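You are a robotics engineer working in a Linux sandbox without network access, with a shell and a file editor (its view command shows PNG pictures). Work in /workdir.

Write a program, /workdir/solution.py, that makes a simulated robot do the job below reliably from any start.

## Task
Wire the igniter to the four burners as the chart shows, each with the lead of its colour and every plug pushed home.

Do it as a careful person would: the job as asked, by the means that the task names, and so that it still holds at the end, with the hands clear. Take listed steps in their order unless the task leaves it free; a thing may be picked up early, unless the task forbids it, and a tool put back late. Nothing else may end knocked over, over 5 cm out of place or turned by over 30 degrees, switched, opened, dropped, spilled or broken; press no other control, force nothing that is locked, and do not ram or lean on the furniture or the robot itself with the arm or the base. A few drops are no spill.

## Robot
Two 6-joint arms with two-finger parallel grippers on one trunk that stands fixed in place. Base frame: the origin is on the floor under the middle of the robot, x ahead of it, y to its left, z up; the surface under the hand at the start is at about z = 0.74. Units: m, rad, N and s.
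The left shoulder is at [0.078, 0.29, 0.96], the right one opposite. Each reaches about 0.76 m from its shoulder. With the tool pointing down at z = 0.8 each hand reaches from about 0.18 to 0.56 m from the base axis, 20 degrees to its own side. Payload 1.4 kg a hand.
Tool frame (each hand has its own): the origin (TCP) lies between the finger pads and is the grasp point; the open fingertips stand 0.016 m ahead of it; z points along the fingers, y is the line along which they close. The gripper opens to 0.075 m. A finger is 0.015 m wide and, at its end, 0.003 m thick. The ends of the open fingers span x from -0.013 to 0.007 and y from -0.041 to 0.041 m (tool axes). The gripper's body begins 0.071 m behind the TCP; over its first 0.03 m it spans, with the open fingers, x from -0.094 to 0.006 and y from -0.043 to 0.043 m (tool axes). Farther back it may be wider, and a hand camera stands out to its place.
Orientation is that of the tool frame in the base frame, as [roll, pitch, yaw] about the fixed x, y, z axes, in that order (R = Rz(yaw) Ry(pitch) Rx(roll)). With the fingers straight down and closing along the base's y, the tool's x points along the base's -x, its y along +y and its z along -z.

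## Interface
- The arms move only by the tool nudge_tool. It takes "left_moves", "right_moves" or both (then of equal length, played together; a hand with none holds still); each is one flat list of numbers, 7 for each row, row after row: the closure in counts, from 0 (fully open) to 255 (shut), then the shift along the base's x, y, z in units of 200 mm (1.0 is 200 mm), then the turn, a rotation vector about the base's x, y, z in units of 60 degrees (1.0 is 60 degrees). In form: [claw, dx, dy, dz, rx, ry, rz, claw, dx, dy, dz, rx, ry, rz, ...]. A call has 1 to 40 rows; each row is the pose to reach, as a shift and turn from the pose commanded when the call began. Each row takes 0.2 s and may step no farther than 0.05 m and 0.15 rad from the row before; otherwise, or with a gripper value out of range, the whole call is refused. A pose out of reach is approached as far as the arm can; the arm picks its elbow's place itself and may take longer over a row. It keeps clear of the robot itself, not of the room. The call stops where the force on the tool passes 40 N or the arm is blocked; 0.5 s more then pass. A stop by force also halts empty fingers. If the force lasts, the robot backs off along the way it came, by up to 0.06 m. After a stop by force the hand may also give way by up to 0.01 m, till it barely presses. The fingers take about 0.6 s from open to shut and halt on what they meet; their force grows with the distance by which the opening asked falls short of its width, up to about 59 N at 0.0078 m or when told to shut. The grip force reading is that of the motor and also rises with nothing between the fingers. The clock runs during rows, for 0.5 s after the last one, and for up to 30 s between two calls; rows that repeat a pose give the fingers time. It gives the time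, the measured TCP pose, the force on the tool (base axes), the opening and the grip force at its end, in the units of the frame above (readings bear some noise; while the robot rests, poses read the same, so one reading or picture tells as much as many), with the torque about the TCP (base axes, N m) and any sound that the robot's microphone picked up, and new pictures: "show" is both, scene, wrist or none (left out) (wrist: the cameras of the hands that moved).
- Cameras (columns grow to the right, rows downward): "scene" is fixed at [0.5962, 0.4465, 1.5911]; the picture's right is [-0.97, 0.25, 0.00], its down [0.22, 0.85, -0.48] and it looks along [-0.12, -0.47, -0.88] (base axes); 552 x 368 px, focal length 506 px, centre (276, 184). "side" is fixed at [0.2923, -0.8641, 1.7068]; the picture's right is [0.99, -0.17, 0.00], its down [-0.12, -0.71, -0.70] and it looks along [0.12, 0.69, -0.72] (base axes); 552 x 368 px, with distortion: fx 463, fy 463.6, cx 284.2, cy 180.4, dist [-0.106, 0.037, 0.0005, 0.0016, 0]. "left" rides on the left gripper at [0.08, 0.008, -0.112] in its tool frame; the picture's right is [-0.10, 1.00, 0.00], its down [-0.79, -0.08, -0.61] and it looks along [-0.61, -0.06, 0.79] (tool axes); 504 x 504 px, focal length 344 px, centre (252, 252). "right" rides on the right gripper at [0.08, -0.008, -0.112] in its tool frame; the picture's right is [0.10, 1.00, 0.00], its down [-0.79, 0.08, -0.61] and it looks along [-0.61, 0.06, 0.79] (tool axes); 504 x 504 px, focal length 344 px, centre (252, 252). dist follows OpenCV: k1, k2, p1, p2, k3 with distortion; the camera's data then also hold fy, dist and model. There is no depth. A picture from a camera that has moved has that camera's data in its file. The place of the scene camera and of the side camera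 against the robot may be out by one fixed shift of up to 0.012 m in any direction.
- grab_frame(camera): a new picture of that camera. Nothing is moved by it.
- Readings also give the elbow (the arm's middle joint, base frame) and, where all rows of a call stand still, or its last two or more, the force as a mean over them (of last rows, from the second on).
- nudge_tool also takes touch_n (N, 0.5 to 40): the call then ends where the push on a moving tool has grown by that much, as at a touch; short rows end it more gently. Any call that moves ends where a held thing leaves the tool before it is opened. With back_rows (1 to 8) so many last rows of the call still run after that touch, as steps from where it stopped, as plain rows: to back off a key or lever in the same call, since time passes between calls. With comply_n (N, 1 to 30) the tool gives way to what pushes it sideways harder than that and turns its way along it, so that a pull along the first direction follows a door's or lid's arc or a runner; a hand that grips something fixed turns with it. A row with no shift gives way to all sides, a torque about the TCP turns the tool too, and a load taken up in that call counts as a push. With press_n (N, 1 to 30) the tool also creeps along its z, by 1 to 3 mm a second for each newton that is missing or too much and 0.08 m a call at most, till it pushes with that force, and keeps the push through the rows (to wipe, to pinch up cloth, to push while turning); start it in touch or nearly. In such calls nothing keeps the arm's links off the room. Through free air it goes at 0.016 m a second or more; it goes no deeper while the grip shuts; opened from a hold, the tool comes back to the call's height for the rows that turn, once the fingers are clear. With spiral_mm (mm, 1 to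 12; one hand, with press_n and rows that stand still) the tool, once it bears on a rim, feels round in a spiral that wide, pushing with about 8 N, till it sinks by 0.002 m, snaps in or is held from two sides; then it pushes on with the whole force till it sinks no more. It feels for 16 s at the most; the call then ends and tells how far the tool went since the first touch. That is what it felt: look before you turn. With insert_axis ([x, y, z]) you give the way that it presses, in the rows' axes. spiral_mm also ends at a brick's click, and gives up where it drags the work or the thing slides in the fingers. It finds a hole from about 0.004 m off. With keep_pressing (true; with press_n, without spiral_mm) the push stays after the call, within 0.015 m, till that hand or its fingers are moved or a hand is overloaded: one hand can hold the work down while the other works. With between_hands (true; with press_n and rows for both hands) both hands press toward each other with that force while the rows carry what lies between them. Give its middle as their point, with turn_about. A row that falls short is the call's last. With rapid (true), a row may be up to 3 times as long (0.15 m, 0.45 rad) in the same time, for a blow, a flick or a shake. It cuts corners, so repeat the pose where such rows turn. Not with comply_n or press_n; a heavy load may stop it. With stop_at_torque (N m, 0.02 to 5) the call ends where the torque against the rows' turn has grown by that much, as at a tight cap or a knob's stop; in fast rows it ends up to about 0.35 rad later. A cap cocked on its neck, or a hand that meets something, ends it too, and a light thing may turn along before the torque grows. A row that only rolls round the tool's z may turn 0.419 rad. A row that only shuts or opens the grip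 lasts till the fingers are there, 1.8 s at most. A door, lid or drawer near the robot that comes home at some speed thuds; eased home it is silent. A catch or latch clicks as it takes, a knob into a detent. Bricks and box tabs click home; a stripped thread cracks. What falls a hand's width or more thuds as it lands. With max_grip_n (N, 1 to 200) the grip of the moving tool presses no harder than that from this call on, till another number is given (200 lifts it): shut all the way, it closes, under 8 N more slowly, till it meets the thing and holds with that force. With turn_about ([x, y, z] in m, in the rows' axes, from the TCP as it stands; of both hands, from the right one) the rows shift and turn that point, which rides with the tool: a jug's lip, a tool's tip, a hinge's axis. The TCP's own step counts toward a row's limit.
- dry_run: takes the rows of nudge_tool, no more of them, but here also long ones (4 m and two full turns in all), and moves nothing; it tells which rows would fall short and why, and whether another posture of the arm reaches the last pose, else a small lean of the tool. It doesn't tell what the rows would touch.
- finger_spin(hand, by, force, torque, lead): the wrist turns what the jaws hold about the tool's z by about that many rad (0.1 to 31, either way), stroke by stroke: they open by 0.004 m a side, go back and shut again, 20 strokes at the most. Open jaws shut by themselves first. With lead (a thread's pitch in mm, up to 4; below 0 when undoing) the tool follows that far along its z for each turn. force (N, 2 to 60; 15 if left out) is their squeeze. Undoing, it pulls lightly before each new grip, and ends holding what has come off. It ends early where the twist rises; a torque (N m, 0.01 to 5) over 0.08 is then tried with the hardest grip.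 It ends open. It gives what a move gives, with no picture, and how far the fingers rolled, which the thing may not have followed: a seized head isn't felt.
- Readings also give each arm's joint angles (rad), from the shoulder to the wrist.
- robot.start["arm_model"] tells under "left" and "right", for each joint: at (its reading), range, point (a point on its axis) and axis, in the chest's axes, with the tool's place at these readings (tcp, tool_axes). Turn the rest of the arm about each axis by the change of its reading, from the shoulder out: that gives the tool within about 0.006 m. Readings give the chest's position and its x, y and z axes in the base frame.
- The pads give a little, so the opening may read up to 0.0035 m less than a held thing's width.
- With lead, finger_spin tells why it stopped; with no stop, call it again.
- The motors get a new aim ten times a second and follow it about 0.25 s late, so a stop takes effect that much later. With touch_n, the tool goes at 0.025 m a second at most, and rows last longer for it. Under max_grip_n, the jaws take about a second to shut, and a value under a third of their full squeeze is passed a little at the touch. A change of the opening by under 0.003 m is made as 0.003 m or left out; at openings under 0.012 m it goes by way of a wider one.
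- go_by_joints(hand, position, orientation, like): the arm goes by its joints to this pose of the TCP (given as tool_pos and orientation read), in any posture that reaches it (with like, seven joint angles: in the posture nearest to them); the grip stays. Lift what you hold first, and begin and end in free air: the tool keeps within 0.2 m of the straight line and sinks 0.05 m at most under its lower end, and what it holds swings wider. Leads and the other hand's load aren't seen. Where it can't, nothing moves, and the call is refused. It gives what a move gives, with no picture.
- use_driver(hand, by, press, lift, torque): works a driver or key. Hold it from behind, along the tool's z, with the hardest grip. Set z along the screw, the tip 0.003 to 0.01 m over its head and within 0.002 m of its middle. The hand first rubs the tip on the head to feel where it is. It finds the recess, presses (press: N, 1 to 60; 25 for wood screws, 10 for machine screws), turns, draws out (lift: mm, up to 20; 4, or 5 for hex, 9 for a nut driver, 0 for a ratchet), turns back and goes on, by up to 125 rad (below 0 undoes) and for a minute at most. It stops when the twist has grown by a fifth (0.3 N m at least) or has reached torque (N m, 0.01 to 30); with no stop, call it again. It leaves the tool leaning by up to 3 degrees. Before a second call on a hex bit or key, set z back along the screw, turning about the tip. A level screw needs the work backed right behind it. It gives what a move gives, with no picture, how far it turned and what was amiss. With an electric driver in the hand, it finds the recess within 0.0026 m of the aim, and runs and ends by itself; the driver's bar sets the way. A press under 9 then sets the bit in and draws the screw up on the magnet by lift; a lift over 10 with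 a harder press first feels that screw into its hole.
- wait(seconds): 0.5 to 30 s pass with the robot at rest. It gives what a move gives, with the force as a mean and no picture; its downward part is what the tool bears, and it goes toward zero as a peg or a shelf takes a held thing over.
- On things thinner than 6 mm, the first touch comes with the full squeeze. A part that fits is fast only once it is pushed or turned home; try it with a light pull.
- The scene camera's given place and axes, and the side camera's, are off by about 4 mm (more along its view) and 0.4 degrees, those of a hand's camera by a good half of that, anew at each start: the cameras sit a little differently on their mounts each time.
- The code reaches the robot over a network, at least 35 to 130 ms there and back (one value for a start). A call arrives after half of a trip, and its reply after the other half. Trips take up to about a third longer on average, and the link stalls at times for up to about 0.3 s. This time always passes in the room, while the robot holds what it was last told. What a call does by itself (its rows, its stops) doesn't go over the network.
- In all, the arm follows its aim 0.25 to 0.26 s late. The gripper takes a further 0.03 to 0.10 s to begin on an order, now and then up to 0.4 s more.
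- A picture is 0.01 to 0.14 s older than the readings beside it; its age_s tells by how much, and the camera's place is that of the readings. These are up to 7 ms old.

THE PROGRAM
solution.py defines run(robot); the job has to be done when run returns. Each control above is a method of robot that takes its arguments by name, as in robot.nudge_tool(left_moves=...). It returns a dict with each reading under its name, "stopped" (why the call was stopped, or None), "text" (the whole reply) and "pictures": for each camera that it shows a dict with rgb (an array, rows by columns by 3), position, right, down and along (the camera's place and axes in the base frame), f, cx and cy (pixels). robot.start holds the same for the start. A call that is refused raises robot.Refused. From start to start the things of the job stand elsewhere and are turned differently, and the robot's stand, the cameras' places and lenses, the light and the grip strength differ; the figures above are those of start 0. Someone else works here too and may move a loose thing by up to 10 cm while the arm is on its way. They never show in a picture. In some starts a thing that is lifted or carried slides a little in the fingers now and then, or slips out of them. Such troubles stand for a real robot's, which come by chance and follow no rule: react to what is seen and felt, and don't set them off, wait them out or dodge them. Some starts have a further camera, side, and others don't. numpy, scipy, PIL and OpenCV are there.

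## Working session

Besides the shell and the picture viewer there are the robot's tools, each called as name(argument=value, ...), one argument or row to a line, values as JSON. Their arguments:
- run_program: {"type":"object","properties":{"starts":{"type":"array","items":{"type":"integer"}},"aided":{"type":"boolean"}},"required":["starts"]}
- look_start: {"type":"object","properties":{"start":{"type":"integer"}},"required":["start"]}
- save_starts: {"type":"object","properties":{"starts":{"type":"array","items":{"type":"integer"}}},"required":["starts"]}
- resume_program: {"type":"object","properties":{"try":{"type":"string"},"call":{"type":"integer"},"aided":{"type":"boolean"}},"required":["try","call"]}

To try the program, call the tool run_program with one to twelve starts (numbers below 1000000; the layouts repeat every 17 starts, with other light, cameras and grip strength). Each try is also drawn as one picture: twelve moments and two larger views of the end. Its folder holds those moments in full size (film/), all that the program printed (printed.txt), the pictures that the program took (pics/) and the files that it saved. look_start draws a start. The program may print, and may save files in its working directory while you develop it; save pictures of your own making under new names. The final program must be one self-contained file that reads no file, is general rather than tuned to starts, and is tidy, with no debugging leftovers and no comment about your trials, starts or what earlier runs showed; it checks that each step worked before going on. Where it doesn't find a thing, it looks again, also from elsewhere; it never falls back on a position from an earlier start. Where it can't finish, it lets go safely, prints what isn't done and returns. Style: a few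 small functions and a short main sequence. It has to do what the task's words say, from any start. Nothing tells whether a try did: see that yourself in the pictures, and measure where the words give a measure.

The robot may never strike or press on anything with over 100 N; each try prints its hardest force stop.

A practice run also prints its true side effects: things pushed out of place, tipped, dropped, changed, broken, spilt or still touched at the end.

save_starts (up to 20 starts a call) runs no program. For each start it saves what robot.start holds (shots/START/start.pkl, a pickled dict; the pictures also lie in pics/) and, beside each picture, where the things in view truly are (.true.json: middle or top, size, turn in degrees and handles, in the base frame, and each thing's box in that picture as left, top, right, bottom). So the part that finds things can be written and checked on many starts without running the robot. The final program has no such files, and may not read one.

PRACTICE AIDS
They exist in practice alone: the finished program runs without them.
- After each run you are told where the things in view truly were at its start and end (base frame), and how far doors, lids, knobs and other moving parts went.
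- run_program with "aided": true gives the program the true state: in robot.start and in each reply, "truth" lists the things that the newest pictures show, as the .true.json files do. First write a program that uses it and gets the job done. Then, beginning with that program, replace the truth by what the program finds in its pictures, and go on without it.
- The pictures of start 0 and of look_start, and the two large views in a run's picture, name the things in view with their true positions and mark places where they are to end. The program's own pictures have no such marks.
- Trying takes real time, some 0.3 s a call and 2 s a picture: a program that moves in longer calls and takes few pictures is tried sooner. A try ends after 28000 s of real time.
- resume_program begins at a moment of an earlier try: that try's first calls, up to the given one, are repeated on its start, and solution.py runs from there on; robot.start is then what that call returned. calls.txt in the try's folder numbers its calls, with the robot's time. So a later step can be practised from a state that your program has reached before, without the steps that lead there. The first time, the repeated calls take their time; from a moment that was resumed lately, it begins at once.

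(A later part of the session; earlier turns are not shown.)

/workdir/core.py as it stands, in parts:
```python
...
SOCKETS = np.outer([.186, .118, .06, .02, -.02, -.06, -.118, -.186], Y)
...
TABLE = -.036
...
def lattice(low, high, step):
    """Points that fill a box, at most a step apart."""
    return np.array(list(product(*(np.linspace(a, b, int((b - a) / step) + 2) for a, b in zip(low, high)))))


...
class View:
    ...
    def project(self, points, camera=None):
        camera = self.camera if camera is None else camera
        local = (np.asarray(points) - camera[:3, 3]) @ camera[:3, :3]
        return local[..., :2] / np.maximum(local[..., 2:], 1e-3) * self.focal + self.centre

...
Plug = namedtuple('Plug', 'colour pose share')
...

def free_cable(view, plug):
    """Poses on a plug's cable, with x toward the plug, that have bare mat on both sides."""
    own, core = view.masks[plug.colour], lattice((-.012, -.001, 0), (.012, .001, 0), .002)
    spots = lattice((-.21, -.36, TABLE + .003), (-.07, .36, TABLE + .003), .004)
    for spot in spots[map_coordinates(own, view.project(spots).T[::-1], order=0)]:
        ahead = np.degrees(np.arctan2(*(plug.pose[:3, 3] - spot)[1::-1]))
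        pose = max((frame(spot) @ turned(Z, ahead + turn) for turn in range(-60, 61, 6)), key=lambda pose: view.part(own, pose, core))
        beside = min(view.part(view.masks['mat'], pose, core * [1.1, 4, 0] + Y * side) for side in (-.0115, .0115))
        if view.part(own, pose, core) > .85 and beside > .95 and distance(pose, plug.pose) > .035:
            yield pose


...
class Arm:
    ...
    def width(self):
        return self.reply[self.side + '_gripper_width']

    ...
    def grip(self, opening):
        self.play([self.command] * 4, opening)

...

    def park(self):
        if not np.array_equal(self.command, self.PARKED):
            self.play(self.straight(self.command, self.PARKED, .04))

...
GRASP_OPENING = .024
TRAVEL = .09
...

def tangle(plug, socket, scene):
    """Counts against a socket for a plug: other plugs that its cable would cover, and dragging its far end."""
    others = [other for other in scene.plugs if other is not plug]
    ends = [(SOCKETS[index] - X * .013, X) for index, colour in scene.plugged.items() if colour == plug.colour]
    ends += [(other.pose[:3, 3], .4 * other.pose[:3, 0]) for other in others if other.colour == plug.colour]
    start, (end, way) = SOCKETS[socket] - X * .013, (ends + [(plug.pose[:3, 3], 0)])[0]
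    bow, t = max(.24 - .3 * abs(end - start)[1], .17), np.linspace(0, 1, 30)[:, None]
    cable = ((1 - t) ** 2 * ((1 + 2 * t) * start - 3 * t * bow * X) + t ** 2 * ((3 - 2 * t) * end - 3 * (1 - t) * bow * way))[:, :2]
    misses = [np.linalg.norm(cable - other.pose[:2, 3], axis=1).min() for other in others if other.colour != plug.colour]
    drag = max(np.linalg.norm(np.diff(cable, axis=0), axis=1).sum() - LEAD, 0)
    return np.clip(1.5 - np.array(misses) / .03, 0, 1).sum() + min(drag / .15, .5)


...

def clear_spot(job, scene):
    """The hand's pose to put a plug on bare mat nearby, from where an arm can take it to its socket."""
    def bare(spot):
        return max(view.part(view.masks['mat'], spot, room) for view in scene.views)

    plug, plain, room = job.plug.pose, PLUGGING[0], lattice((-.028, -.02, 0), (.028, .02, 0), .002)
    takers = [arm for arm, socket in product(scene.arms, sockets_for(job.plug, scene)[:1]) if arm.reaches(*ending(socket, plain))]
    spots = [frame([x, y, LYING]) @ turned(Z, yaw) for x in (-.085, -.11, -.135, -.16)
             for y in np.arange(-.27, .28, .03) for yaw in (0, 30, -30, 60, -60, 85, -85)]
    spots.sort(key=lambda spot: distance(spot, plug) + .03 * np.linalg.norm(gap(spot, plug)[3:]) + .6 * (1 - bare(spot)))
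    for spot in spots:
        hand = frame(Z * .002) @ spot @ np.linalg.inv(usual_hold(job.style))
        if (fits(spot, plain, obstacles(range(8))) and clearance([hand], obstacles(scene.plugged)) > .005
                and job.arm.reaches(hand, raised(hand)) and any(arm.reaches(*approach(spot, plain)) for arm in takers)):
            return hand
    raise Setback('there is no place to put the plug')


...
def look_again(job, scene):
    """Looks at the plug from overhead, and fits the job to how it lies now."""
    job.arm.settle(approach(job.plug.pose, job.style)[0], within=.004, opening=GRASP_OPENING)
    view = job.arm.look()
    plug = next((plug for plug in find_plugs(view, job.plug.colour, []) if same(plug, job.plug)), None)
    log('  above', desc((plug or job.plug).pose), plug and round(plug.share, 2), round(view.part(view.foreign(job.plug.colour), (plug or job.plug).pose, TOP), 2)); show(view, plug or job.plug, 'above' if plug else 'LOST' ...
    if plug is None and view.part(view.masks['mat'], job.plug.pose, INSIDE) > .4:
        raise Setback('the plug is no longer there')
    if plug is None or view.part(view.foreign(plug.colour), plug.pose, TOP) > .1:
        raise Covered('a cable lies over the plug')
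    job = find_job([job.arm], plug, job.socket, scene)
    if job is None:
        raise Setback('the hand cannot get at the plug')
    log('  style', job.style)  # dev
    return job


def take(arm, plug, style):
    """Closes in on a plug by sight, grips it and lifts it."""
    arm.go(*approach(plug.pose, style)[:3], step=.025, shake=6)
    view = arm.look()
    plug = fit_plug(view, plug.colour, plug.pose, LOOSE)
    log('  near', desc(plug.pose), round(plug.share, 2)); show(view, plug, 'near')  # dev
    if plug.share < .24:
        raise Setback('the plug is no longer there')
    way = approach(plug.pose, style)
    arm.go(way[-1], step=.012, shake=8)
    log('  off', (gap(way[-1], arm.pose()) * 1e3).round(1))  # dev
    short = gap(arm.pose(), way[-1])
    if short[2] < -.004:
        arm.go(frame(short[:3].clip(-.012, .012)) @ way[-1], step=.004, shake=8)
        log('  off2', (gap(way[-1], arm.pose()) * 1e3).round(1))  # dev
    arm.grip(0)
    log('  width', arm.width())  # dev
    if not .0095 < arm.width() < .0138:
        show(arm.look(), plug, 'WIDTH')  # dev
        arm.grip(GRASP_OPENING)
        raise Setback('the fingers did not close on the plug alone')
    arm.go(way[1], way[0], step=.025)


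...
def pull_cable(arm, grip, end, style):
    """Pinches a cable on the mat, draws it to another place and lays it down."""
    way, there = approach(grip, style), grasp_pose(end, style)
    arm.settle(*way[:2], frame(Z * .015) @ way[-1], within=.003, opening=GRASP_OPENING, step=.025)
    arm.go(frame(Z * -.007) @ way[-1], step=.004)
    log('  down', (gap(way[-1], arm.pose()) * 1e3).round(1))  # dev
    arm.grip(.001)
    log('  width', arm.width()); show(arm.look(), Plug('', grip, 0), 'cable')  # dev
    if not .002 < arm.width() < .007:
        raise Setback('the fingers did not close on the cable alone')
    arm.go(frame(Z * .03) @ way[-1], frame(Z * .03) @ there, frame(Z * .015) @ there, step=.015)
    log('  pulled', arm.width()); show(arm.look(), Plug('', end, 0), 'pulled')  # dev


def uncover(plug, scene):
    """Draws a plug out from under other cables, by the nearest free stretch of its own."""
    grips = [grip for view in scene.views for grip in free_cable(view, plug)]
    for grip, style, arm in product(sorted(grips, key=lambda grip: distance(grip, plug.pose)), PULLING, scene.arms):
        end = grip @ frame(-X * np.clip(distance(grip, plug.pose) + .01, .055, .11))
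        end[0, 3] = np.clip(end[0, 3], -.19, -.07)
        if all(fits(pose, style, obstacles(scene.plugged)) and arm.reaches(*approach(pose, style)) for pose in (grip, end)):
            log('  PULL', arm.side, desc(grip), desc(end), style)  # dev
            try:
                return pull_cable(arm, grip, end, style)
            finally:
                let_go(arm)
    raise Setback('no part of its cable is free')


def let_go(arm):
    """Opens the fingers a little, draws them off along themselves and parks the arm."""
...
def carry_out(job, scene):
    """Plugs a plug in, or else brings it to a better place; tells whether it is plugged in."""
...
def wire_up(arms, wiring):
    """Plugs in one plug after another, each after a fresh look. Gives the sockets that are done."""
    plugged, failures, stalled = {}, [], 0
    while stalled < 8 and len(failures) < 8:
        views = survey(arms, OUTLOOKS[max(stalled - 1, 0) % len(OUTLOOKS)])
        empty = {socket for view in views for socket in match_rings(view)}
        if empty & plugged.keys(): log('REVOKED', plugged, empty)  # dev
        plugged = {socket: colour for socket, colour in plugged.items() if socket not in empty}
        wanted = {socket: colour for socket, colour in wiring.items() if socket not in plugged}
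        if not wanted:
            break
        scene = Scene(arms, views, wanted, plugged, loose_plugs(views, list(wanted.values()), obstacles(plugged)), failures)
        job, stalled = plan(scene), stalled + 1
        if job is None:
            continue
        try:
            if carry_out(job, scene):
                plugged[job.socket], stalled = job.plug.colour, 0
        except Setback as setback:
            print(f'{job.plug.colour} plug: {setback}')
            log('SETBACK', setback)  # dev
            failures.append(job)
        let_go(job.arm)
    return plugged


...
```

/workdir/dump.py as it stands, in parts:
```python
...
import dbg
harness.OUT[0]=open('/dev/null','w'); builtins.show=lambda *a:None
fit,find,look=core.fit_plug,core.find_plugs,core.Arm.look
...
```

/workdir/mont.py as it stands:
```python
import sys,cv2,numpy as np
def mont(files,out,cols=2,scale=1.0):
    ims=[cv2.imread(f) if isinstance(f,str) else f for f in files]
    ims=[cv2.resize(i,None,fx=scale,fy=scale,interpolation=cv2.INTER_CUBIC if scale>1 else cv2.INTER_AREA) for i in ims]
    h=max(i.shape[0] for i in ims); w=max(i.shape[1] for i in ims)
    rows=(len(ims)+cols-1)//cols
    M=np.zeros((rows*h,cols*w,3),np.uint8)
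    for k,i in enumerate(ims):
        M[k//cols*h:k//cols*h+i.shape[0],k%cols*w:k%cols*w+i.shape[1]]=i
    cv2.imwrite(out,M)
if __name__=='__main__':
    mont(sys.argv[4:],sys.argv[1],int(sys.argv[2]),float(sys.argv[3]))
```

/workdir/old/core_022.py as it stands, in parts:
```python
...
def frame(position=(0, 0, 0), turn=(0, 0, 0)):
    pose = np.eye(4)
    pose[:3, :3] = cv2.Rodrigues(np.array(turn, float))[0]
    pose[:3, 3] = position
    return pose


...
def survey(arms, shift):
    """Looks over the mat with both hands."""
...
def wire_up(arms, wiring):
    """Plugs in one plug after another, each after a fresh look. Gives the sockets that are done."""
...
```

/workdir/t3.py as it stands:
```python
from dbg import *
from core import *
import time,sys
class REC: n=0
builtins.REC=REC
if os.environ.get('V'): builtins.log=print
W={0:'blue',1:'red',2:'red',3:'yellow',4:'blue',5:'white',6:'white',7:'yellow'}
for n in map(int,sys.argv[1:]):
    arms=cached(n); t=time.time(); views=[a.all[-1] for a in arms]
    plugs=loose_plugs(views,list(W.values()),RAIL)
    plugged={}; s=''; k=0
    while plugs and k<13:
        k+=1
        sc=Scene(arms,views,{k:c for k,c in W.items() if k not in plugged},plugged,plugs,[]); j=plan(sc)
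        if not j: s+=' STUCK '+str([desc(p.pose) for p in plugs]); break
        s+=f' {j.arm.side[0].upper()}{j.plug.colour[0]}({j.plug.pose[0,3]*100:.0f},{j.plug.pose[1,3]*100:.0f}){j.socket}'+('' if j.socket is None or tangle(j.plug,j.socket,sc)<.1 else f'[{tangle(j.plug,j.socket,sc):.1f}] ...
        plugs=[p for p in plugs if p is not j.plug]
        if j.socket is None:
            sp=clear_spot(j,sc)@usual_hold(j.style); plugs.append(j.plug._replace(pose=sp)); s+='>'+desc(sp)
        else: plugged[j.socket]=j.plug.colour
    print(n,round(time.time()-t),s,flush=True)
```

View /workdir/v/a.png

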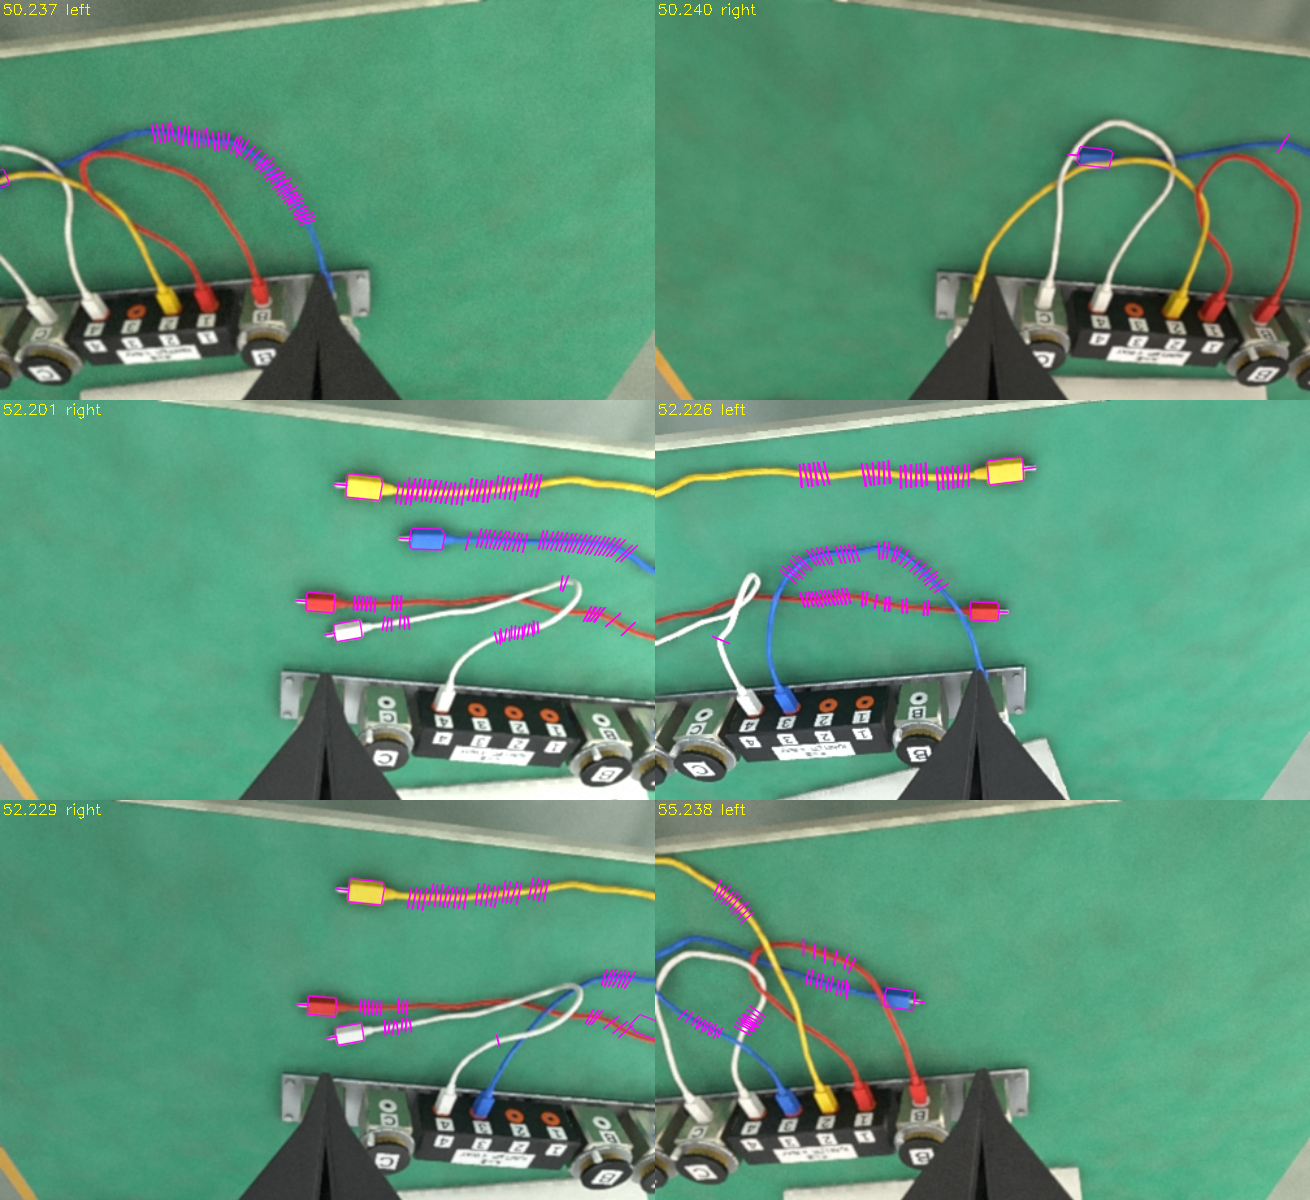

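```bash
cd /workdir; export OMP_NUM_THREADS=1; sed -i 's/for turn in range(-60, 61, 6)), key=lambda pose: view.part(own, pose, core))/for turn in range(-60, 61, 6)), key=lambda pose: view.part(own, pose, core * 1.8))/' part1.py; cat part1.py part2.py part3.py > core.py; grep -n "survey\|JOB\|chart" runs/022_start55/log.txt | sed -n 1,22p | cut -c1-150; grep -n "survey\|JOB\|chart" runs/022_start50/log.txt | sed -n 1,20p | cut -c1-150; sed -n 232,238p runs/022_start50/calls.txt | cut -c1-120; sed -n 232,238p runs/022_start55/calls.txt | cut -c1-120
```

```text
29:chart 27 0 left {2: 'red', 1: 'red', 3: 'yellow', 7: 'yellow', 4: 'blue', 0: 'blue', 5: 'white', 6: 'white'} 0.9003689
30:survey 39 b(-138,-276,-90) 0.80 b(-102,112,78) 0.78 r(-70,-259,-87) 0.75 r(-31,126,78) 0.76 w(-30,-176,-77) 0.80 w(-77,207,89) 0.73 y(-117,264,85) 
31:JOB right white (-30.0,-176.1,-30.3|y-77 p-3 r2) (41, 10, 0) 6
45:survey 67 b(-138,-276,-90) 0.78 b(-103,112,77) 0.76 r(-70,-252,-78) 0.83 r(-48,120,60) 0.82 w(-72,165,90) 0.84 y(-174,-125,-91) 0.85 y(-117,264,80)
46:JOB right red (-48.3,119.9,-29.3|y60 p-0 r-1) (41, 0, 0) 1
61:survey 96 b(-138,-275,-89) 0.91 b(-103,113,75) 0.71 r(-94,-194,-73) 0.79 w(-69,171,72) 0.76 y(-174,-125,-91) 0.84 y(-116,264,80) 0.86 
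62:JOB right white (-69.3,171.1,-29.0|y72 p2 r2) (41, 0, 0) 5
77:survey 125 b(-138,-275,-90) 0.78 b(-105,112,76) 0.79 r(-101,-185,-74) 0.79 y(-116,265,80) 0.89 y(-174,-124,-91) 0.81 
78:JOB left red (-100.8,-185.5,-29.4|y-74 p0 r6) (41, 0, 0) 2
92:survey 153 b(-138,-276,-89) 0.83 b(-105,112,75) 0.57 y(-174,-125,-91) 0.82 y(-117,264,85) 0.81 
93:JOB right blue (-104.6,111.9,-29.8|y75 p-1 r-5) (41, 0, 0) 0
95:survey 163 b(-138,-275,-89) 0.80 b(-105,111,75) 0.58 y(-174,-124,-91) 0.85 y(-116,264,79) 0.88 
96:JOB right yellow (-115.8,264.1,-29.9|y79 p-2 r2) (41, 0, 0) 3
127:survey 214 b(-138,-276,-89) 0.85 b(-105,112,76) 0.57 y(-181,-170,-56) 1.03 
128:JOB right blue (-137.9,-275.5,-29.4|y-89 p1 r7) (41, 0, 0) 4
141:survey 242 b(-104,113,75) 0.59 y(-181,-170,-56) 1.04 
142:JOB right yellow (-180.8,-169.6,-28.7|y-56 p-1 r2) (41, 0, 0) 7
155:survey 270 b(-104,112,75) 0.54 
156:JOB right blue (-103.9,112.4,-29.2|y75 p-1 r-4) (41, 10, 0) 0
158:survey 280 b(-104,112,75) 0.57 
159:JOB right blue (-103.9,112.5,-29.2|y75 p-1 r-4) (41, -10, 0) 0
205:survey 344 b(-162,80,77) 0.72 r(-16,-244,33) 0.66 MISSING
29:chart 27 0 left {2: 'red', 1: 'red', 3: 'yellow', 7: 'yellow', 4: 'blue', 0: 'blue', 5: 'white', 6: 'white'} 0.79976565
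30:survey 39 b(-134,236,90) 0.75 b(-136,-159,-90) 0.74 r(-95,-193,-90) 0.77 w(-51,-263,-87) 0.81 w(-43,116,74) 0.76 y(-110,307,102) 0.83 y(-33,-77,-67
31:JOB right yellow (-33.3,-77.0,-32.2|y-67 p-3 r-2) (41, 10, 0) 7
47:survey 69 b(-134,232,87) 0.69 r(-114,158,66) 0.86 r(-87,-218,-77) 0.78 w(-50,-265,-80) 0.80 w(-39,119,66) 0.98 y(-113,87,76) 0.85 MISSING
48:JOB right white (-39.1,118.6,-33.0|y66 p-5 r2) (41, -10, 0) 5
62:survey 97 b(-135,232,87) 0.76 r(-116,159,72) 0.76 r(-88,-219,-74) 0.76 w(-45,-274,-74) 0.94 y(-114,87,75) 0.86 MISSING
63:JOB right white (-45.3,-274.5,-28.7|y-74 p1 r-0) (41, 0, 0) 6
77:survey 125 b(-135,231,86) 0.76 r(-116,159,71) 0.80 r(-88,-219,-74) 0.81 y(-115,89,73) 0.79 MISSING
78:JOB right red (-88.2,-218.9,-29.0|y-74 p-0 r8) (41, 0, 0) 2
92:survey 153 b(-135,231,86) 0.73 b(-137,-158,-79) 0.59 r(-122,162,74) 0.73 y(-111,106,74) 0.75 
93:JOB right yellow (-111.2,106.4,-28.2|y74 p2 r2) (41, 0, 0) 3
108:survey 182 b(-137,-158,-79) 0.70 b(-135,231,87) 0.69 r(-122,160,56) 0.94 
109:JOB right red (-122.4,160.4,-28.9|y56 p2 r-22) (41, 0, 0) 1
125:survey 212 b(-135,231,86) 0.75 b(-136,-158,-79) 0.66 
126:JOB left blue (-135.0,230.8,-28.4|y86 p2 r-4) (41, 0, -12) 0
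140:survey 241  MISSING
141:survey 247  MISSING
142:survey 253 b(-148,-102,-89) 0.47 
143:JOB left blue (-148.0,-102.3,-29.2|y-89 p2 r18) (41, 0, 0) 4
145:survey 263  MISSING
232 606.0 s nudge_tool
233 607.6 s nudge_tool
234 609.5 s nudge_tool
235 613.3 s nudge_tool
236 615.4 s nudge_tool
237 616.2 s nudge_tool
238 618.3 s nudge_tool
232 599.2 s nudge_tool
233 600.2 s nudge_tool
234 601.6 s nudge_tool
235 603.4 s nudge_tool
236 607.1 s nudge_tool
237 609.9 s nudge_tool
238 610.7 s nudge_tool
```

```bash
cd /workdir; cat > hand.py <<'E'
"""Development only: goes on with the present core from a moment of a run of an older one."""
import sys,importlib.util,builtins,numpy as np,inspect,harness,core,dbg
def run(robot,batch,name,call):
    spec=importlib.util.spec_from_file_location('oldcore',f'/workdir/old/core_{batch}.py'); old=importlib.util.module_from_spec(spec); spec.loader.exec_module(old)
    state={}; survey=old.survey
    def sv(arms,shift):
        if REC.n>=call:
            state.update(inspect.stack(0)[1].frame.f_locals); raise harness.End()
        return survey(arms,shift)
    old.survey=sv; show=builtins.show; builtins.show=lambda *a:None
    def main(R):
        out=harness.OUT[0]; harness.OUT[0]=open('/dev/null','w')
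        try: old.run(R)
        except harness.End: pass
        harness.OUT[0]=out; builtins.show=show
        arms=state['arms']; log('handover',R.n,state['plugged'])
        for a in arms:
            a.__class__=core.Arm; a.heard=''
            for v in a.sightings: v.__class__=core.View
        pl=state['plugged']; src=inspect.getsource(core.wire_up).replace('plugged, failures, stalled = {},','plugged, failures, stalled = %r,'%{s:state['wiring'][s] for s in pl})
        exec(src,core.__dict__); log('RESULT',core.wire_up(arms,state['wiring']))
    harness.run(robot,main,resume=(name,call))
E
cat > solution.py <<'E'
import sys; sys.path.insert(0, '/workdir')
import hand
def run(robot): hand.run(robot,'022','022_start55',264)
E
grep -n "def wire_up" -A12 old/core_022.py
```

```text
854:def wire_up(arms, wiring):
855-    """Plugs in one plug after another, each after a fresh look. Gives the sockets that are done."""
856-    plugged, failures, idle = set(), [], 0
857-    while len(failures) < 7 and idle < len(OUTLOOKS):
858-        views = survey(arms, OUTLOOKS[idle])
859-        if plugged & {socket for view in views for socket in match_rings(view)}: log('REVOKED', plugged, [list(match_rings(view)) for view in views])  # dev
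860-        plugged -= {socket for view in views for socket in match_rings(view)}
861-        wanted = {socket: colour for socket, colour in wiring.items() if socket not in plugged}
862-        if not wanted:
863-            break
864-        scene = Scene(obstacles(plugged), loose_plugs(views, list(wanted.values()), obstacles(plugged)), failures)
865-        job = plan(arms, wanted, scene)
866-        idle = 0 if job else idle + 1
```

resume_program(
  try="022_start55",
  call=264,
  aided=true,
)

```text
start 55: the program ran to its end; ended at 840 s after 53 calls; force stops 0; side effects: none; picture: runs/023_start55/film.png
truly, at the start (base frame, m): red ignition lead middle [0.408, -0.114, 0.744]; red lead plug middle [0.446, 0.077, 0.746], turned -7.0 degrees; red lead plug middle [0.41, -0.308, 0.746], turned -175.0 degrees; yellow ignition lead middle [0.324, 0.021, 0.743]; yellow lead plug middle [0.362, 0.214, 0.746], turned -8.0 degrees; yellow lead plug middle [0.304, -0.175, 0.746], turned 178.0 degrees; blue ignition lead middle [0.341, -0.129, 0.743]; blue lead plug middle [0.377, 0.063, 0.746], turned -11.0 degrees; blue lead plug middle [0.341, -0.325, 0.746], turned -179.0 degrees; white ignition lead middle [0.404, -0.037, 0.743]; white lead plug middle [0.402, 0.156, 0.746], turned -1.0 degrees; white lead plug middle [0.448, -0.225, 0.746], turned -170.0 degrees
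truly, at the end (base frame, m): red ignition lead middle [0.369, 0.03, 0.758]; red lead plug middle [0.467, 0.068, 0.776], turned -90.0 degrees; red lead plug middle [0.467, 0.01, 0.776], turned -89.0 degrees; yellow ignition lead middle [0.373, -0.132, 0.76]; yellow lead plug middle [0.467, -0.03, 0.776], turned -90.0 degrees; yellow lead plug middle [0.466, -0.236, 0.776], turned -90.0 degrees; blue ignition lead middle [0.375, 0.021, 0.759]; blue lead plug middle [0.467, 0.136, 0.776], turned -90.0 degrees; blue lead plug middle [0.467, -0.07, 0.776], turned -90.0 degrees; white ignition lead middle [0.384, -0.093, 0.758]; white lead plug middle [0.467, -0.109, 0.776], turned -92.0 degrees; white lead plug middle [0.467, -0.168, 0.776], turned -90.0 degrees
blue plug: the plug is no longer there
```

```bash
cd /workdir; cut -c1-220 runs/023_start55/log.txt
```

```text
handover 264 {1, 2, 3, 4, 5, 6, 7}
survey 270 b(-104,112,75) 0.59 
  options b+0:0.21 b+None:3.21
JOB right blue (-104.1,112.2,-29.2|y75 p-0 r-4) (41, 0, 0) 0
  above (-106.4,110.4,-27.0|y74 p1 r2) 0.49 0.27
COVERED
  PULL right (-114.0,77.6,-33.0|y74 p0 r0) (-129.1,24.7,-33.0|y74 p0 r0) (10, 0, 0)
  down [ 3.6  4.4  2.4 15.5 -7.6 -1.5]
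  width 0.0045
  pulled 0.0044
survey 289 b(-105,55,55) 0.94 
  options b+0:0.21 b+None:3.21
JOB right blue (-104.8,55.0,-27.3|y55 p6 r-5) (41, 0, 0) 0
  above (-103.1,58.4,-32.2|y48 p1 r4) 0.67 0.03
  style (41, 0, 0)
  near (-101.3,58.6,-30.8|y47 p1 r1) 0.88
  off [-0.2  0.7  0.2  7.6  1.2  0.3]
  width 0.012
  calibrate [0] before 0.6 rms 0.25
  hold 299 (-1.6,0.5,0.7|y-0 p2 r-0) 0.72 w 0.012 [([422, 105, 815], -89.0, 91), ([467, -70, 776], -89.0, 90)]
  hold 301 (-1.1,0.6,0.4|y-0 p3 r-1) 0.74 w 0.0119 [([443, 135, 778], -89.0, 90), ([467, -70, 776], -89.0, 90)]
  aimed (-27.5,-0.1,0.2|y0 p0 r-0)
  light -0.2 (-13.2,-1.9,-0.8|y-0 p0 r-0) [-4.0, -0.6, -1.7]
  [306] t=815.9 heard: snap
  push 20 4.2 snap
  push -6 3.9 snap
  push 12 3.7 snap
RESULT {1: 'red', 2: 'red', 3: 'yellow', 4: 'blue', 5: 'white', 6: 'white', 7: 'yellow', 0: 'blue'}
END calls 317 t 840.4 real 304 cpu 75
```

View /workdir/runs/023_start55/dbg.png

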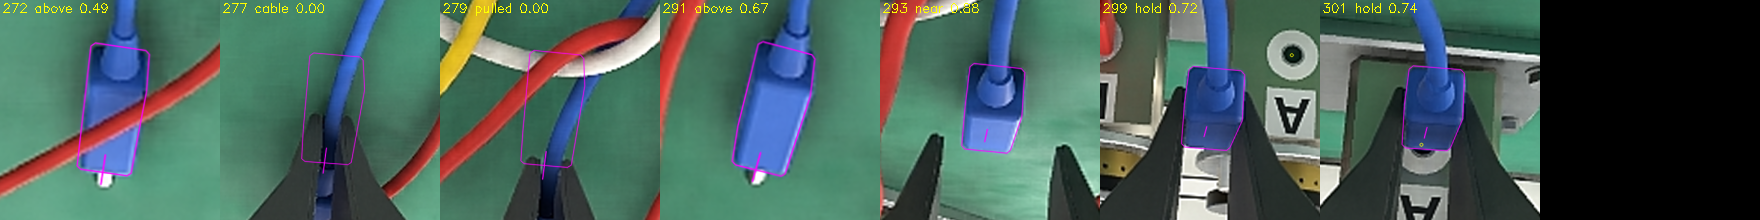

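```bash
cd /workdir; cat > solution.py <<'E'
import sys; sys.path.insert(0, '/workdir')
import hand
def run(robot): hand.run(robot,'022','022_start50',235)
E
```

```text
(no output)
```

resume_program(
  try="022_start50",
  call=235,
  aided=true,
)

```text
start 50: the program ran to its end; ended at 801 s after 74 calls; force stops 0; side effects: none; picture: runs/024_start50/film.png
truly, at the start (base frame, m): red ignition lead middle [0.418, 0.004, 0.744]; red lead plug middle [0.411, 0.201, 0.747], turned 6.0 degrees; red lead plug middle [0.434, -0.192, 0.746], turned -179.0 degrees; yellow ignition lead middle [0.438, 0.112, 0.744]; yellow lead plug middle [0.419, 0.306, 0.746], turned 10.0 degrees; yellow lead plug middle [0.494, -0.074, 0.746], turned -160.0 degrees; blue ignition lead middle [0.386, 0.038, 0.743]; blue lead plug middle [0.395, 0.235, 0.746], turned 0.0 degrees; blue lead plug middle [0.393, -0.159, 0.746], turned 180.0 degrees; white ignition lead middle [0.453, -0.072, 0.743]; white lead plug middle [0.488, 0.115, 0.746], turned -19.0 degrees; white lead plug middle [0.479, -0.263, 0.746], turned -174.0 degrees
truly, at the end (base frame, m): red ignition lead middle [0.421, 0.056, 0.762]; red lead plug middle [0.516, 0.118, 0.776], turned -89.0 degrees; red lead plug middle [0.517, 0.06, 0.776], turned -89.0 degrees; yellow ignition lead middle [0.424, -0.073, 0.76]; yellow lead plug middle [0.517, 0.02, 0.776], turned -90.0 degrees; yellow lead plug middle [0.516, -0.186, 0.776], turned -90.0 degrees; blue ignition lead middle [0.375, 0.185, 0.75]; blue lead plug middle [0.516, 0.186, 0.776], turned -89.0 degrees; blue lead plug middle [0.377, 0.063, 0.746], turned -142.0 degrees; white ignition lead middle [0.417, -0.073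, 0.758]; white lead plug middle [0.517, -0.059, 0.776], turned -91.0 degrees; white lead plug middle [0.517, -0.118, 0.776], turned -90.0 degrees
```

```bash
cd /workdir; cut -c1-220 runs/024_start50/log.txt; export OMP_NUM_THREADS=1; cat sv.py; ls runs/024_start50/pics | tail -30 | tr '\n' ' '
```

```text
handover 235 {0, 1, 2, 3, 5, 6, 7}
survey 241 b(-148,-101,-90) 0.44 
  options b-4:0.30 b-None:3.30
JOB left blue (-147.6,-100.9,-29.2|y-90 p-1 r19) (41, 0, 0) 4
  above (-147.6,-100.9,-29.2|y-90 p-1 r19) None 0.55
COVERED
  PULL left (-170.0,57.7,-33.0|y-94 p0 r0) (-162.4,167.4,-33.0|y-94 p0 r0) (10, 0, 0)
  down [  2.3  -2.1   4.5 -10.7  -1.    5.7]
  width 0.0023
  pulled 0.0023
survey 260  MISSING
  options 
survey 266  MISSING
  options 
survey 272  MISSING
  options 
survey 278  MISSING
  options 
survey 284  MISSING
  options 
survey 290  MISSING
  options 
survey 296 b(-124,-5,-59) 0.40 
  options b-4:0.25 b-None:3.25
JOB left blue (-123.7,-5.4,-29.4|y-59 p3 r5) (41, 0, 0) 4
  above (-130.4,1.5,-30.9|y-61 p-1 r-6) 0.29 0.33
COVERED
  PULL left (-170.0,61.7,-33.0|y-55 p0 r0) (-190.0,137.0,-33.0|y-55 p0 r0) (10, 0, 0)
  down [ 1.5 -2.1  4.4 -6.1 -8.2  6.6]
  width 0.0025
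  pulled 0.0021
RESULT {0: 'blue', 1: 'red', 2: 'red', 3: 'yellow', 5: 'white', 6: 'white', 7: 'yellow'}
END calls 309 t 800.8 real 292 cpu 81
# recorded pictures of a run: python sv.py run [calls]  (a-b: all in the range)
import sys,harness,cv2,numpy as np
from mont import mont
L=harness.load(sys.argv[1]); ims=[]
has=[i for i,l in enumerate(L) if l[2].get('pictures')]
ns=[]
for a in sys.argv[2:]:
    if '-' in a: lo,hi=map(int,a.split('-')); ns+=[i for i in has if lo<=i<=hi]
    else: ns.append(min(has,key=lambda i:abs(i-int(a))))
for n in ns:
    r=harness.unpack(L[n][2]); p=list(r['pictures'].values())[0]['rgb'][:340][::-1,::-1,::-1].copy(); ims.append(cv2.putText(p,str(n),(3,15),0,.5,(0,0,255),2))
mont(ims,'v/a.png',3)
310_left.json 310_left.png 313_right.json 313_right.png 316_left.json 316_left.png 320_right.json 320_right.png 323_left.json 323_left.png 326_right.json 326_right.png 329_left.json 329_left.png 332_right.json 332_right.png 335_left.json 335_left.png 338_right.json 338_right.png 341_left.json 341_left.png 345_right.json 345_right.png 348_left.json 348_left.png 353_left.json 353_left.png 355_left.json 355_left.png 
```

View /workdir/runs/024_start50/dbg.png

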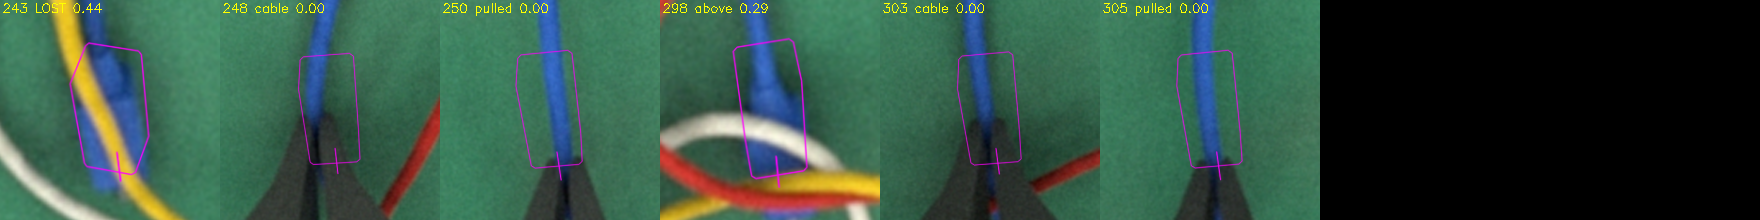

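```bash
cd /workdir; export OMP_NUM_THREADS=1; cat > /tmp/p.py <<'E'
s=open('/workdir/part1.py').read()
def rep(a,b):
    global s
    assert s.count(a)==1,a
    s=s.replace(a,b)
rep('''def free_cable(view, plug):
    """Poses on a plug's cable, with x toward the plug, that have bare mat on both sides."""
    own, core = view.masks[plug.colour], lattice((-.012, -.001, 0), (.012, .001, 0), .002)
    spots = lattice((-.21, -.36, TABLE + .003), (-.07, .36, TABLE + .003), .004)
    for spot in spots[map_coordinates(own, view.project(spots).T[::-1], order=0)]:
''','''def cable_spots(view, colour):
    """Places on the open mat where a picture shows this colour."""
    spots = lattice((-.21, -.36, TABLE + .003), (-.07, .36, TABLE + .003), .004)
    return spots[map_coordinates(view.masks[colour], view.project(spots).T[::-1], order=0)]


def free_cable(view, plug):
    """Poses on a plug's cable, with x toward the plug, that have bare mat on both sides."""
    own, core = view.masks[plug.colour], lattice((-.012, -.001, 0), (.012, .001, 0), .002)
    for spot in cable_spots(view, plug.colour):
''')
open('/workdir/part1.py','w').write(s)
s=open('/workdir/part3.py').read()
rep('''def tangle(plug, socket, scene):
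    """Counts against a socket for a plug: other plugs that its cable would cover, and dragging its far end."""
    others = [other for other in scene.plugs if other is not plug]
    ends = [(SOCKETS[index] - X * .013, X) for index, colour in scene.plugged.items() if colour == plug.colour]
    ends += [(other.pose[:3, 3], .4 * other.pose[:3, 0]) for other in others if other.colour == plug.colour]
    start, (end, way) = SOCKETS[socket] - X * .013, (ends + [(plug.pose[:3, 3], 0)])[0]
''','''def far_end(plug, scene):
    """The place of a lead's other plug, and how firmly its cable is held in line with it."""
    ends = [(SOCKETS[socket] - X * .013, X) for socket, colour in scene.plugged.items() if colour == plug.colour]
    ends += [(other.pose[:3, 3], .4 * other.pose[:3, 0]) for other in scene.plugs if other.colour == plug.colour and other is not plug]
    return ends[0] if ends else (plug.pose[:3, 3], 0)


def tangle(plug, socket, scene):
    """Counts against a socket for a plug: other plugs that its cable would cover, and dragging its far end."""
    start, (end, way) = SOCKETS[socket] - X * .013, far_end(plug, scene)
''')
rep("for other in others if other.colour != plug.colour]","for other in scene.plugs if other.colour != plug.colour]")
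rep('''def clear_spot(job, scene):''','''def stray(scene):
    """A plug that no job gets at. One that is hidden is taken to lie where its cable ends."""
    if scene.plugs:
        return scene.plugs[len(scene.failures) % len(scene.plugs)]
    colour = next(iter(scene.wanted.values()))
    end = far_end(Plug(colour, np.eye(4), 0), scene)[0]
    spots = [spot for view in scene.views for spot in cable_spots(view, colour)]
    return Plug(colour, frame(max(spots, key=lambda spot: np.linalg.norm(spot - end), default=end)), 0)


def clear_spot(job, scene):''')
rep(".055, .11))",".055, .18))")
rep("if not .002 < arm.width() < .007:","if not .0015 < arm.width() < .007:")
rep('''            try:
                return pull_cable(arm, grip, end, style)
            finally:
                let_go(arm)
''','''            return pull_cable(arm, grip, end, style)
''')
rep('''    arm.grip(GRASP_OPENING)
    pose = arm.pose()
    if pose[2, 3] < TRAVEL - .02:''','''    if arm.parked():
        return
    arm.grip(GRASP_OPENING)
    pose = arm.pose()
    if pose[2, 3] < TRAVEL - .02:''')
rep('''        if job is None:
            continue
        try:
            if carry_out(job, scene):
                plugged[job.socket], stalled = job.plug.colour, 0
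        except Setback as setback:
            print(f'{job.plug.colour} plug: {setback}')
            log('SETBACK', setback)  # dev
            failures.append(job)
        let_go(job.arm)
''','''        try:
            if job and carry_out(job, scene):
                plugged[job.socket], stalled = job.plug.colour, 0
            elif not job and stalled > 2:
                uncover(stray(scene), scene)
        except Setback as setback:
            print(f'Trying again: {setback}')
            log('SETBACK', setback)  # dev
            failures += [job] if job else []
        for arm in arms:
            let_go(arm)
''')
rep("while stalled < 8 and len(failures) < 8:","while stalled < 10 and len(failures) < 10:")
open('/workdir/part3.py','w').write(s)
s=open('/workdir/part2.py').read()
rep('''    def park(self):
        if not np.array_equal(self.command, self.PARKED):
''','''    def parked(self):
        return np.array_equal(self.command, self.PARKED)

    def park(self):
        if not self.parked():
''')
open('/workdir/part2.py','w').write(s)
E
python /tmp/p.py; cat part1.py part2.py part3.py > core.py; timeout 100 python t3.py 0 16
```

```text
0 6  Rw(-3,24)5 Lr(-10,-19)2 Lb(-15,29)0 Ry(-19,12)3 Rr(-10,21)1 Lb(-19,-10)4 Lw(-6,-16)6 Ry(-9,-26)7
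16 7  Rw(-5,-26)6 Ly(-11,30)3 Lb(-13,23)0[0.1] Lr(-10,-19)2 Lb(-14,-16)4[0.2] Ry(-4,-7)7 Rw(-4,11)5 Rr(-12,20)1
```

resume_program(
  try="022_start50",
  call=235,
  aided=true,
)

```text
start 50: the program ran to its end; ended at 773 s after 53 calls; force stops 0; side effects: none; picture: runs/025_start50/film.png
truly, at the start (base frame, m): red ignition lead middle [0.418, 0.004, 0.744]; red lead plug middle [0.411, 0.201, 0.747], turned 6.0 degrees; red lead plug middle [0.434, -0.192, 0.746], turned -179.0 degrees; yellow ignition lead middle [0.438, 0.112, 0.744]; yellow lead plug middle [0.419, 0.306, 0.746], turned 10.0 degrees; yellow lead plug middle [0.494, -0.074, 0.746], turned -160.0 degrees; blue ignition lead middle [0.386, 0.038, 0.743]; blue lead plug middle [0.395, 0.235, 0.746], turned 0.0 degrees; blue lead plug middle [0.393, -0.159, 0.746], turned 180.0 degrees; white ignition lead middle [0.453, -0.072, 0.743]; white lead plug middle [0.488, 0.115, 0.746], turned -19.0 degrees; white lead plug middle [0.479, -0.263, 0.746], turned -174.0 degrees
truly, at the end (base frame, m): red ignition lead middle [0.416, 0.064, 0.766]; red lead plug middle [0.516, 0.118, 0.777], turned -90.0 degrees; red lead plug middle [0.517, 0.06, 0.776], turned -89.0 degrees; yellow ignition lead middle [0.427, -0.07, 0.762]; yellow lead plug middle [0.517, 0.021, 0.776], turned -91.0 degrees; yellow lead plug middle [0.516, -0.186, 0.776], turned -90.0 degrees; blue ignition lead middle [0.423, 0.088, 0.763]; blue lead plug middle [0.516, 0.186, 0.776], turned -89.0 degrees; blue lead plug middle [0.517, -0.02, 0.776], turned -91.0 degrees; white ignition lead middle [0.416, -0.078, 0.758]; white lead plug middle [0.517, -0.059, 0.776], turned -92.0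 degrees; white lead plug middle [0.517, -0.118, 0.776], turned -90.0 degrees
```

```bash
cd /workdir; cat > build.py <<'E'
import re
s=''.join(open(f'/workdir/part{i}.py').read() for i in (1,2,3))
open('/workdir/core.py','w').write(s)
s='\n'.join(l for l in s.split('\n') if not l.endswith('# dev'))
s=re.sub(r'\n{4,}','\n\n\n',s)
open('/workdir/final.py','w').write(s.rstrip('\n')+'\n')
E
python build.py; cp final.py solution.py; python -m pyflakes solution.py 2>&1 | head; grep -n "log(\|show(\|REC\|dev\b\|desc(\|truth" solution.py; wc solution.py; cp core.py old/core_026.py
```

```text
python3.13: No module named pyflakes
  984  6017 46749 solution.py
```

run_program(
  starts=[58,59],
)

```text
start 58: the program ran to its end; ended at 709 s after 276 calls; force stops 0; side effects: none; picture: runs/026_start58/film.png
truly, at the start (base frame, m): red ignition lead middle [0.422, -0.153, 0.744]; red lead plug middle [0.38, 0.04, 0.747], turned 9.0 degrees; red lead plug middle [0.46, -0.344, 0.746], turned 175.0 degrees; yellow ignition lead middle [0.388, -0.209, 0.743]; yellow lead plug middle [0.444, -0.02, 0.746], turned -12.0 degrees; yellow lead plug middle [0.346, -0.402, 0.746], turned 169.0 degrees; blue ignition lead middle [0.353, -0.184, 0.743]; blue lead plug middle [0.333, 0.01, 0.746], turned 4.0 degrees; blue lead plug middle [0.407, -0.372, 0.746], turned -167.0 degrees; white ignition lead middle [0.37, -0.092, 0.744]; white lead plug middle [0.402, 0.103, 0.746], turned -6.0 degrees; white lead plug middle [0.356, -0.288, 0.748], turned 176.0 degrees
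truly, at the end (base frame, m): red ignition lead middle [0.389, -0.068, 0.762]; red lead plug middle [0.466, 0.017, 0.775], turned -88.0 degrees; red lead plug middle [0.467, -0.04, 0.776], turned -89.0 degrees; yellow ignition lead middle [0.382, -0.16, 0.758]; yellow lead plug middle [0.467, -0.08, 0.776], turned -90.0 degrees; yellow lead plug middle [0.467, -0.286, 0.776], turned -91.0 degrees; blue ignition lead middle [0.378, -0.031, 0.755]; blue lead plug middle [0.467, -0.12, 0.776], turned -90.0 degrees; white ignition lead middle [0.385, -0.139, 0.761]; white lead plug middle [0.467, -0.16, 0.776], turned -91.0 degrees; white lead plug middle [0.467, -0.218, 0.776], turned -91.0 degrees
Trying again: the hand cannot get at the plug

start 59: the program ran to its end; ended at 695 s after 272 calls; force stops 0; side effects: none; picture: runs/026_start59/film.png
truly, at the start (base frame, m): red ignition lead middle [0.386, -0.114, 0.743]; red lead plug middle [0.383, 0.083, 0.746], turned 3.0 degrees; red lead plug middle [0.404, -0.31, 0.746], turned -177.0 degrees; yellow ignition lead middle [0.29, -0.134, 0.744]; yellow lead plug middle [0.314, 0.061, 0.747], turned -4.0 degrees; yellow lead plug middle [0.288, -0.33, 0.746], turned 179.0 degrees; blue ignition lead middle [0.302, 0.002, 0.743]; blue lead plug middle [0.286, 0.198, 0.746], turned 4.0 degrees; blue lead plug middle [0.335, -0.193, 0.746], turned -173.0 degrees; white ignition lead middle [0.435, -0.022, 0.743]; white lead plug middle [0.441, 0.174, 0.746], turned 1.0 degrees; white lead plug middle [0.445, -0.219, 0.746], turned -179.0 degrees; wiring chart middle [0.69, 0.071, 0.873], turned -89.0 degrees
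truly, at the end (base frame, m): red ignition lead middle [0.364, 0.024, 0.757]; red lead plug middle [0.466, 0.068, 0.775], turned -149.0 degrees; red lead plug middle [0.467, 0.01, 0.776], turned -90.0 degrees; yellow ignition lead middle [0.372, -0.132, 0.765]; yellow lead plug middle [0.467, -0.03, 0.776], turned -90.0 degrees; yellow lead plug middle [0.467, -0.236, 0.776], turned -90.0 degrees; blue ignition lead middle [0.372, 0.031, 0.764]; blue lead plug middle [0.467, 0.136, 0.776], turned -90.0 degrees; blue lead plug middle [0.467, -0.07, 0.776], turned -90.0 degrees; white ignition lead middle [0.367, -0.118, 0.761]; white lead plug middle [0.466, -0.11, 0.776], turned -91.0 degrees; white lead plug middle [0.467, -0.168, 0.776], turned -8.0 degrees
```

View /workdir/runs/026_start58/film.png

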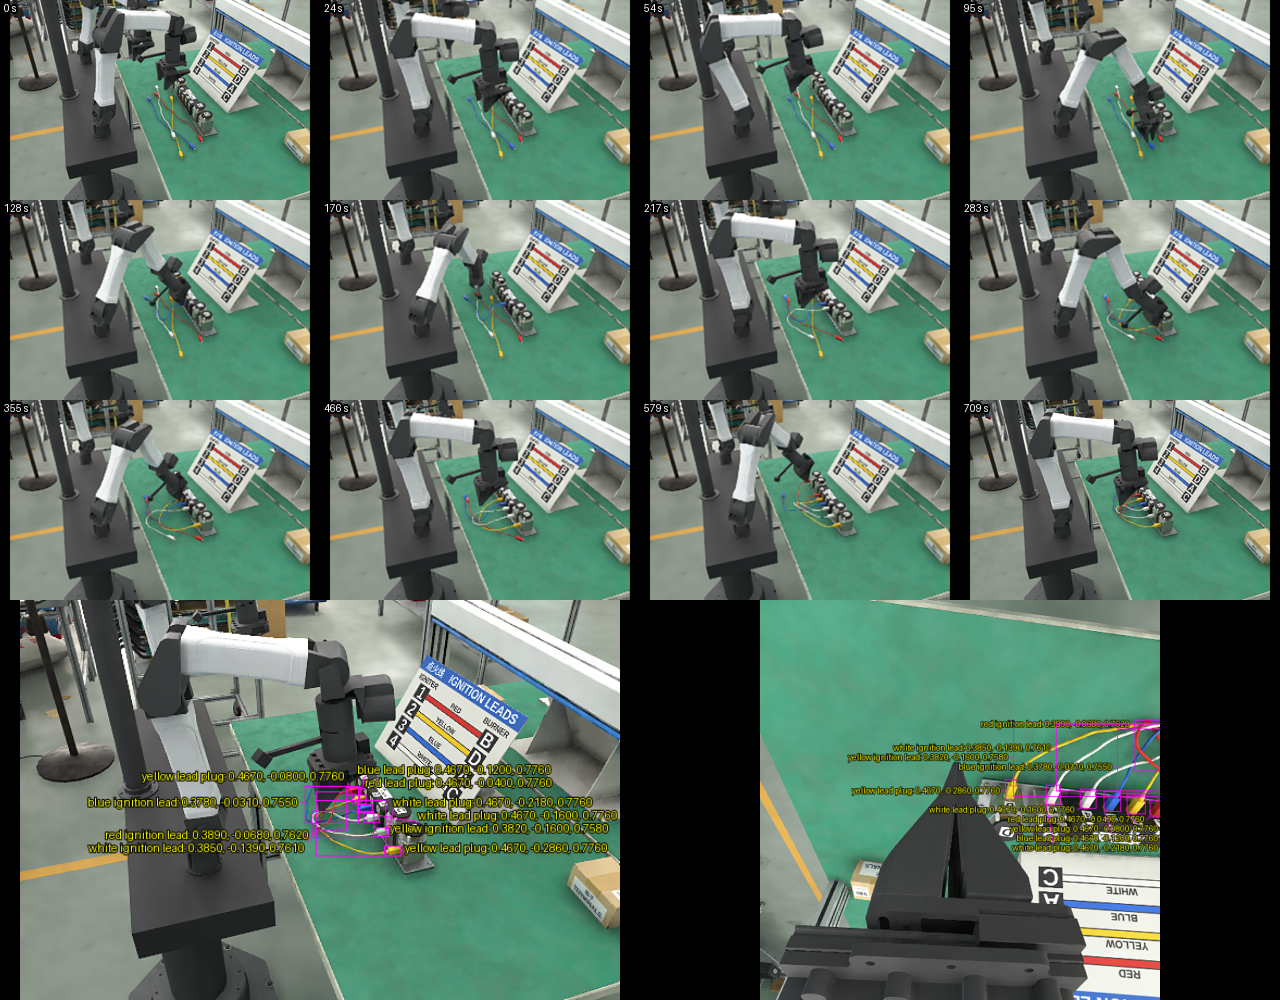

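```bash
cd /workdir; for s in 58 59; do ls runs/026_start$s; ls runs/026_start$s/pics | tail -4; grep -c . runs/026_start$s/calls.txt; grep -i -c snap runs/026_start$s/calls.txt; tail -3 runs/026_start$s/calls.txt; done; python mont.py v/a.png 4 0.95 $(ls runs/026_start58/pics/*.png | tail -2) $(ls runs/026_start59/pics/*.png | tail -2)
```

```text
calls.txt
film
film.png
pics
printed.txt
solution.py
317_left.json
317_left.png
320_right.json
320_right.png
276
0
274 707.3 s nudge_tool
275 708.0 s nudge_tool
276 709.2 s nudge_tool
calls.txt
film
film.png
pics
printed.txt
solution.py
313_left.json
313_left.png
316_right.json
316_right.png
272
0
270 691.7 s nudge_tool
271 692.5 s nudge_tool
272 694.7 s nudge_tool
```

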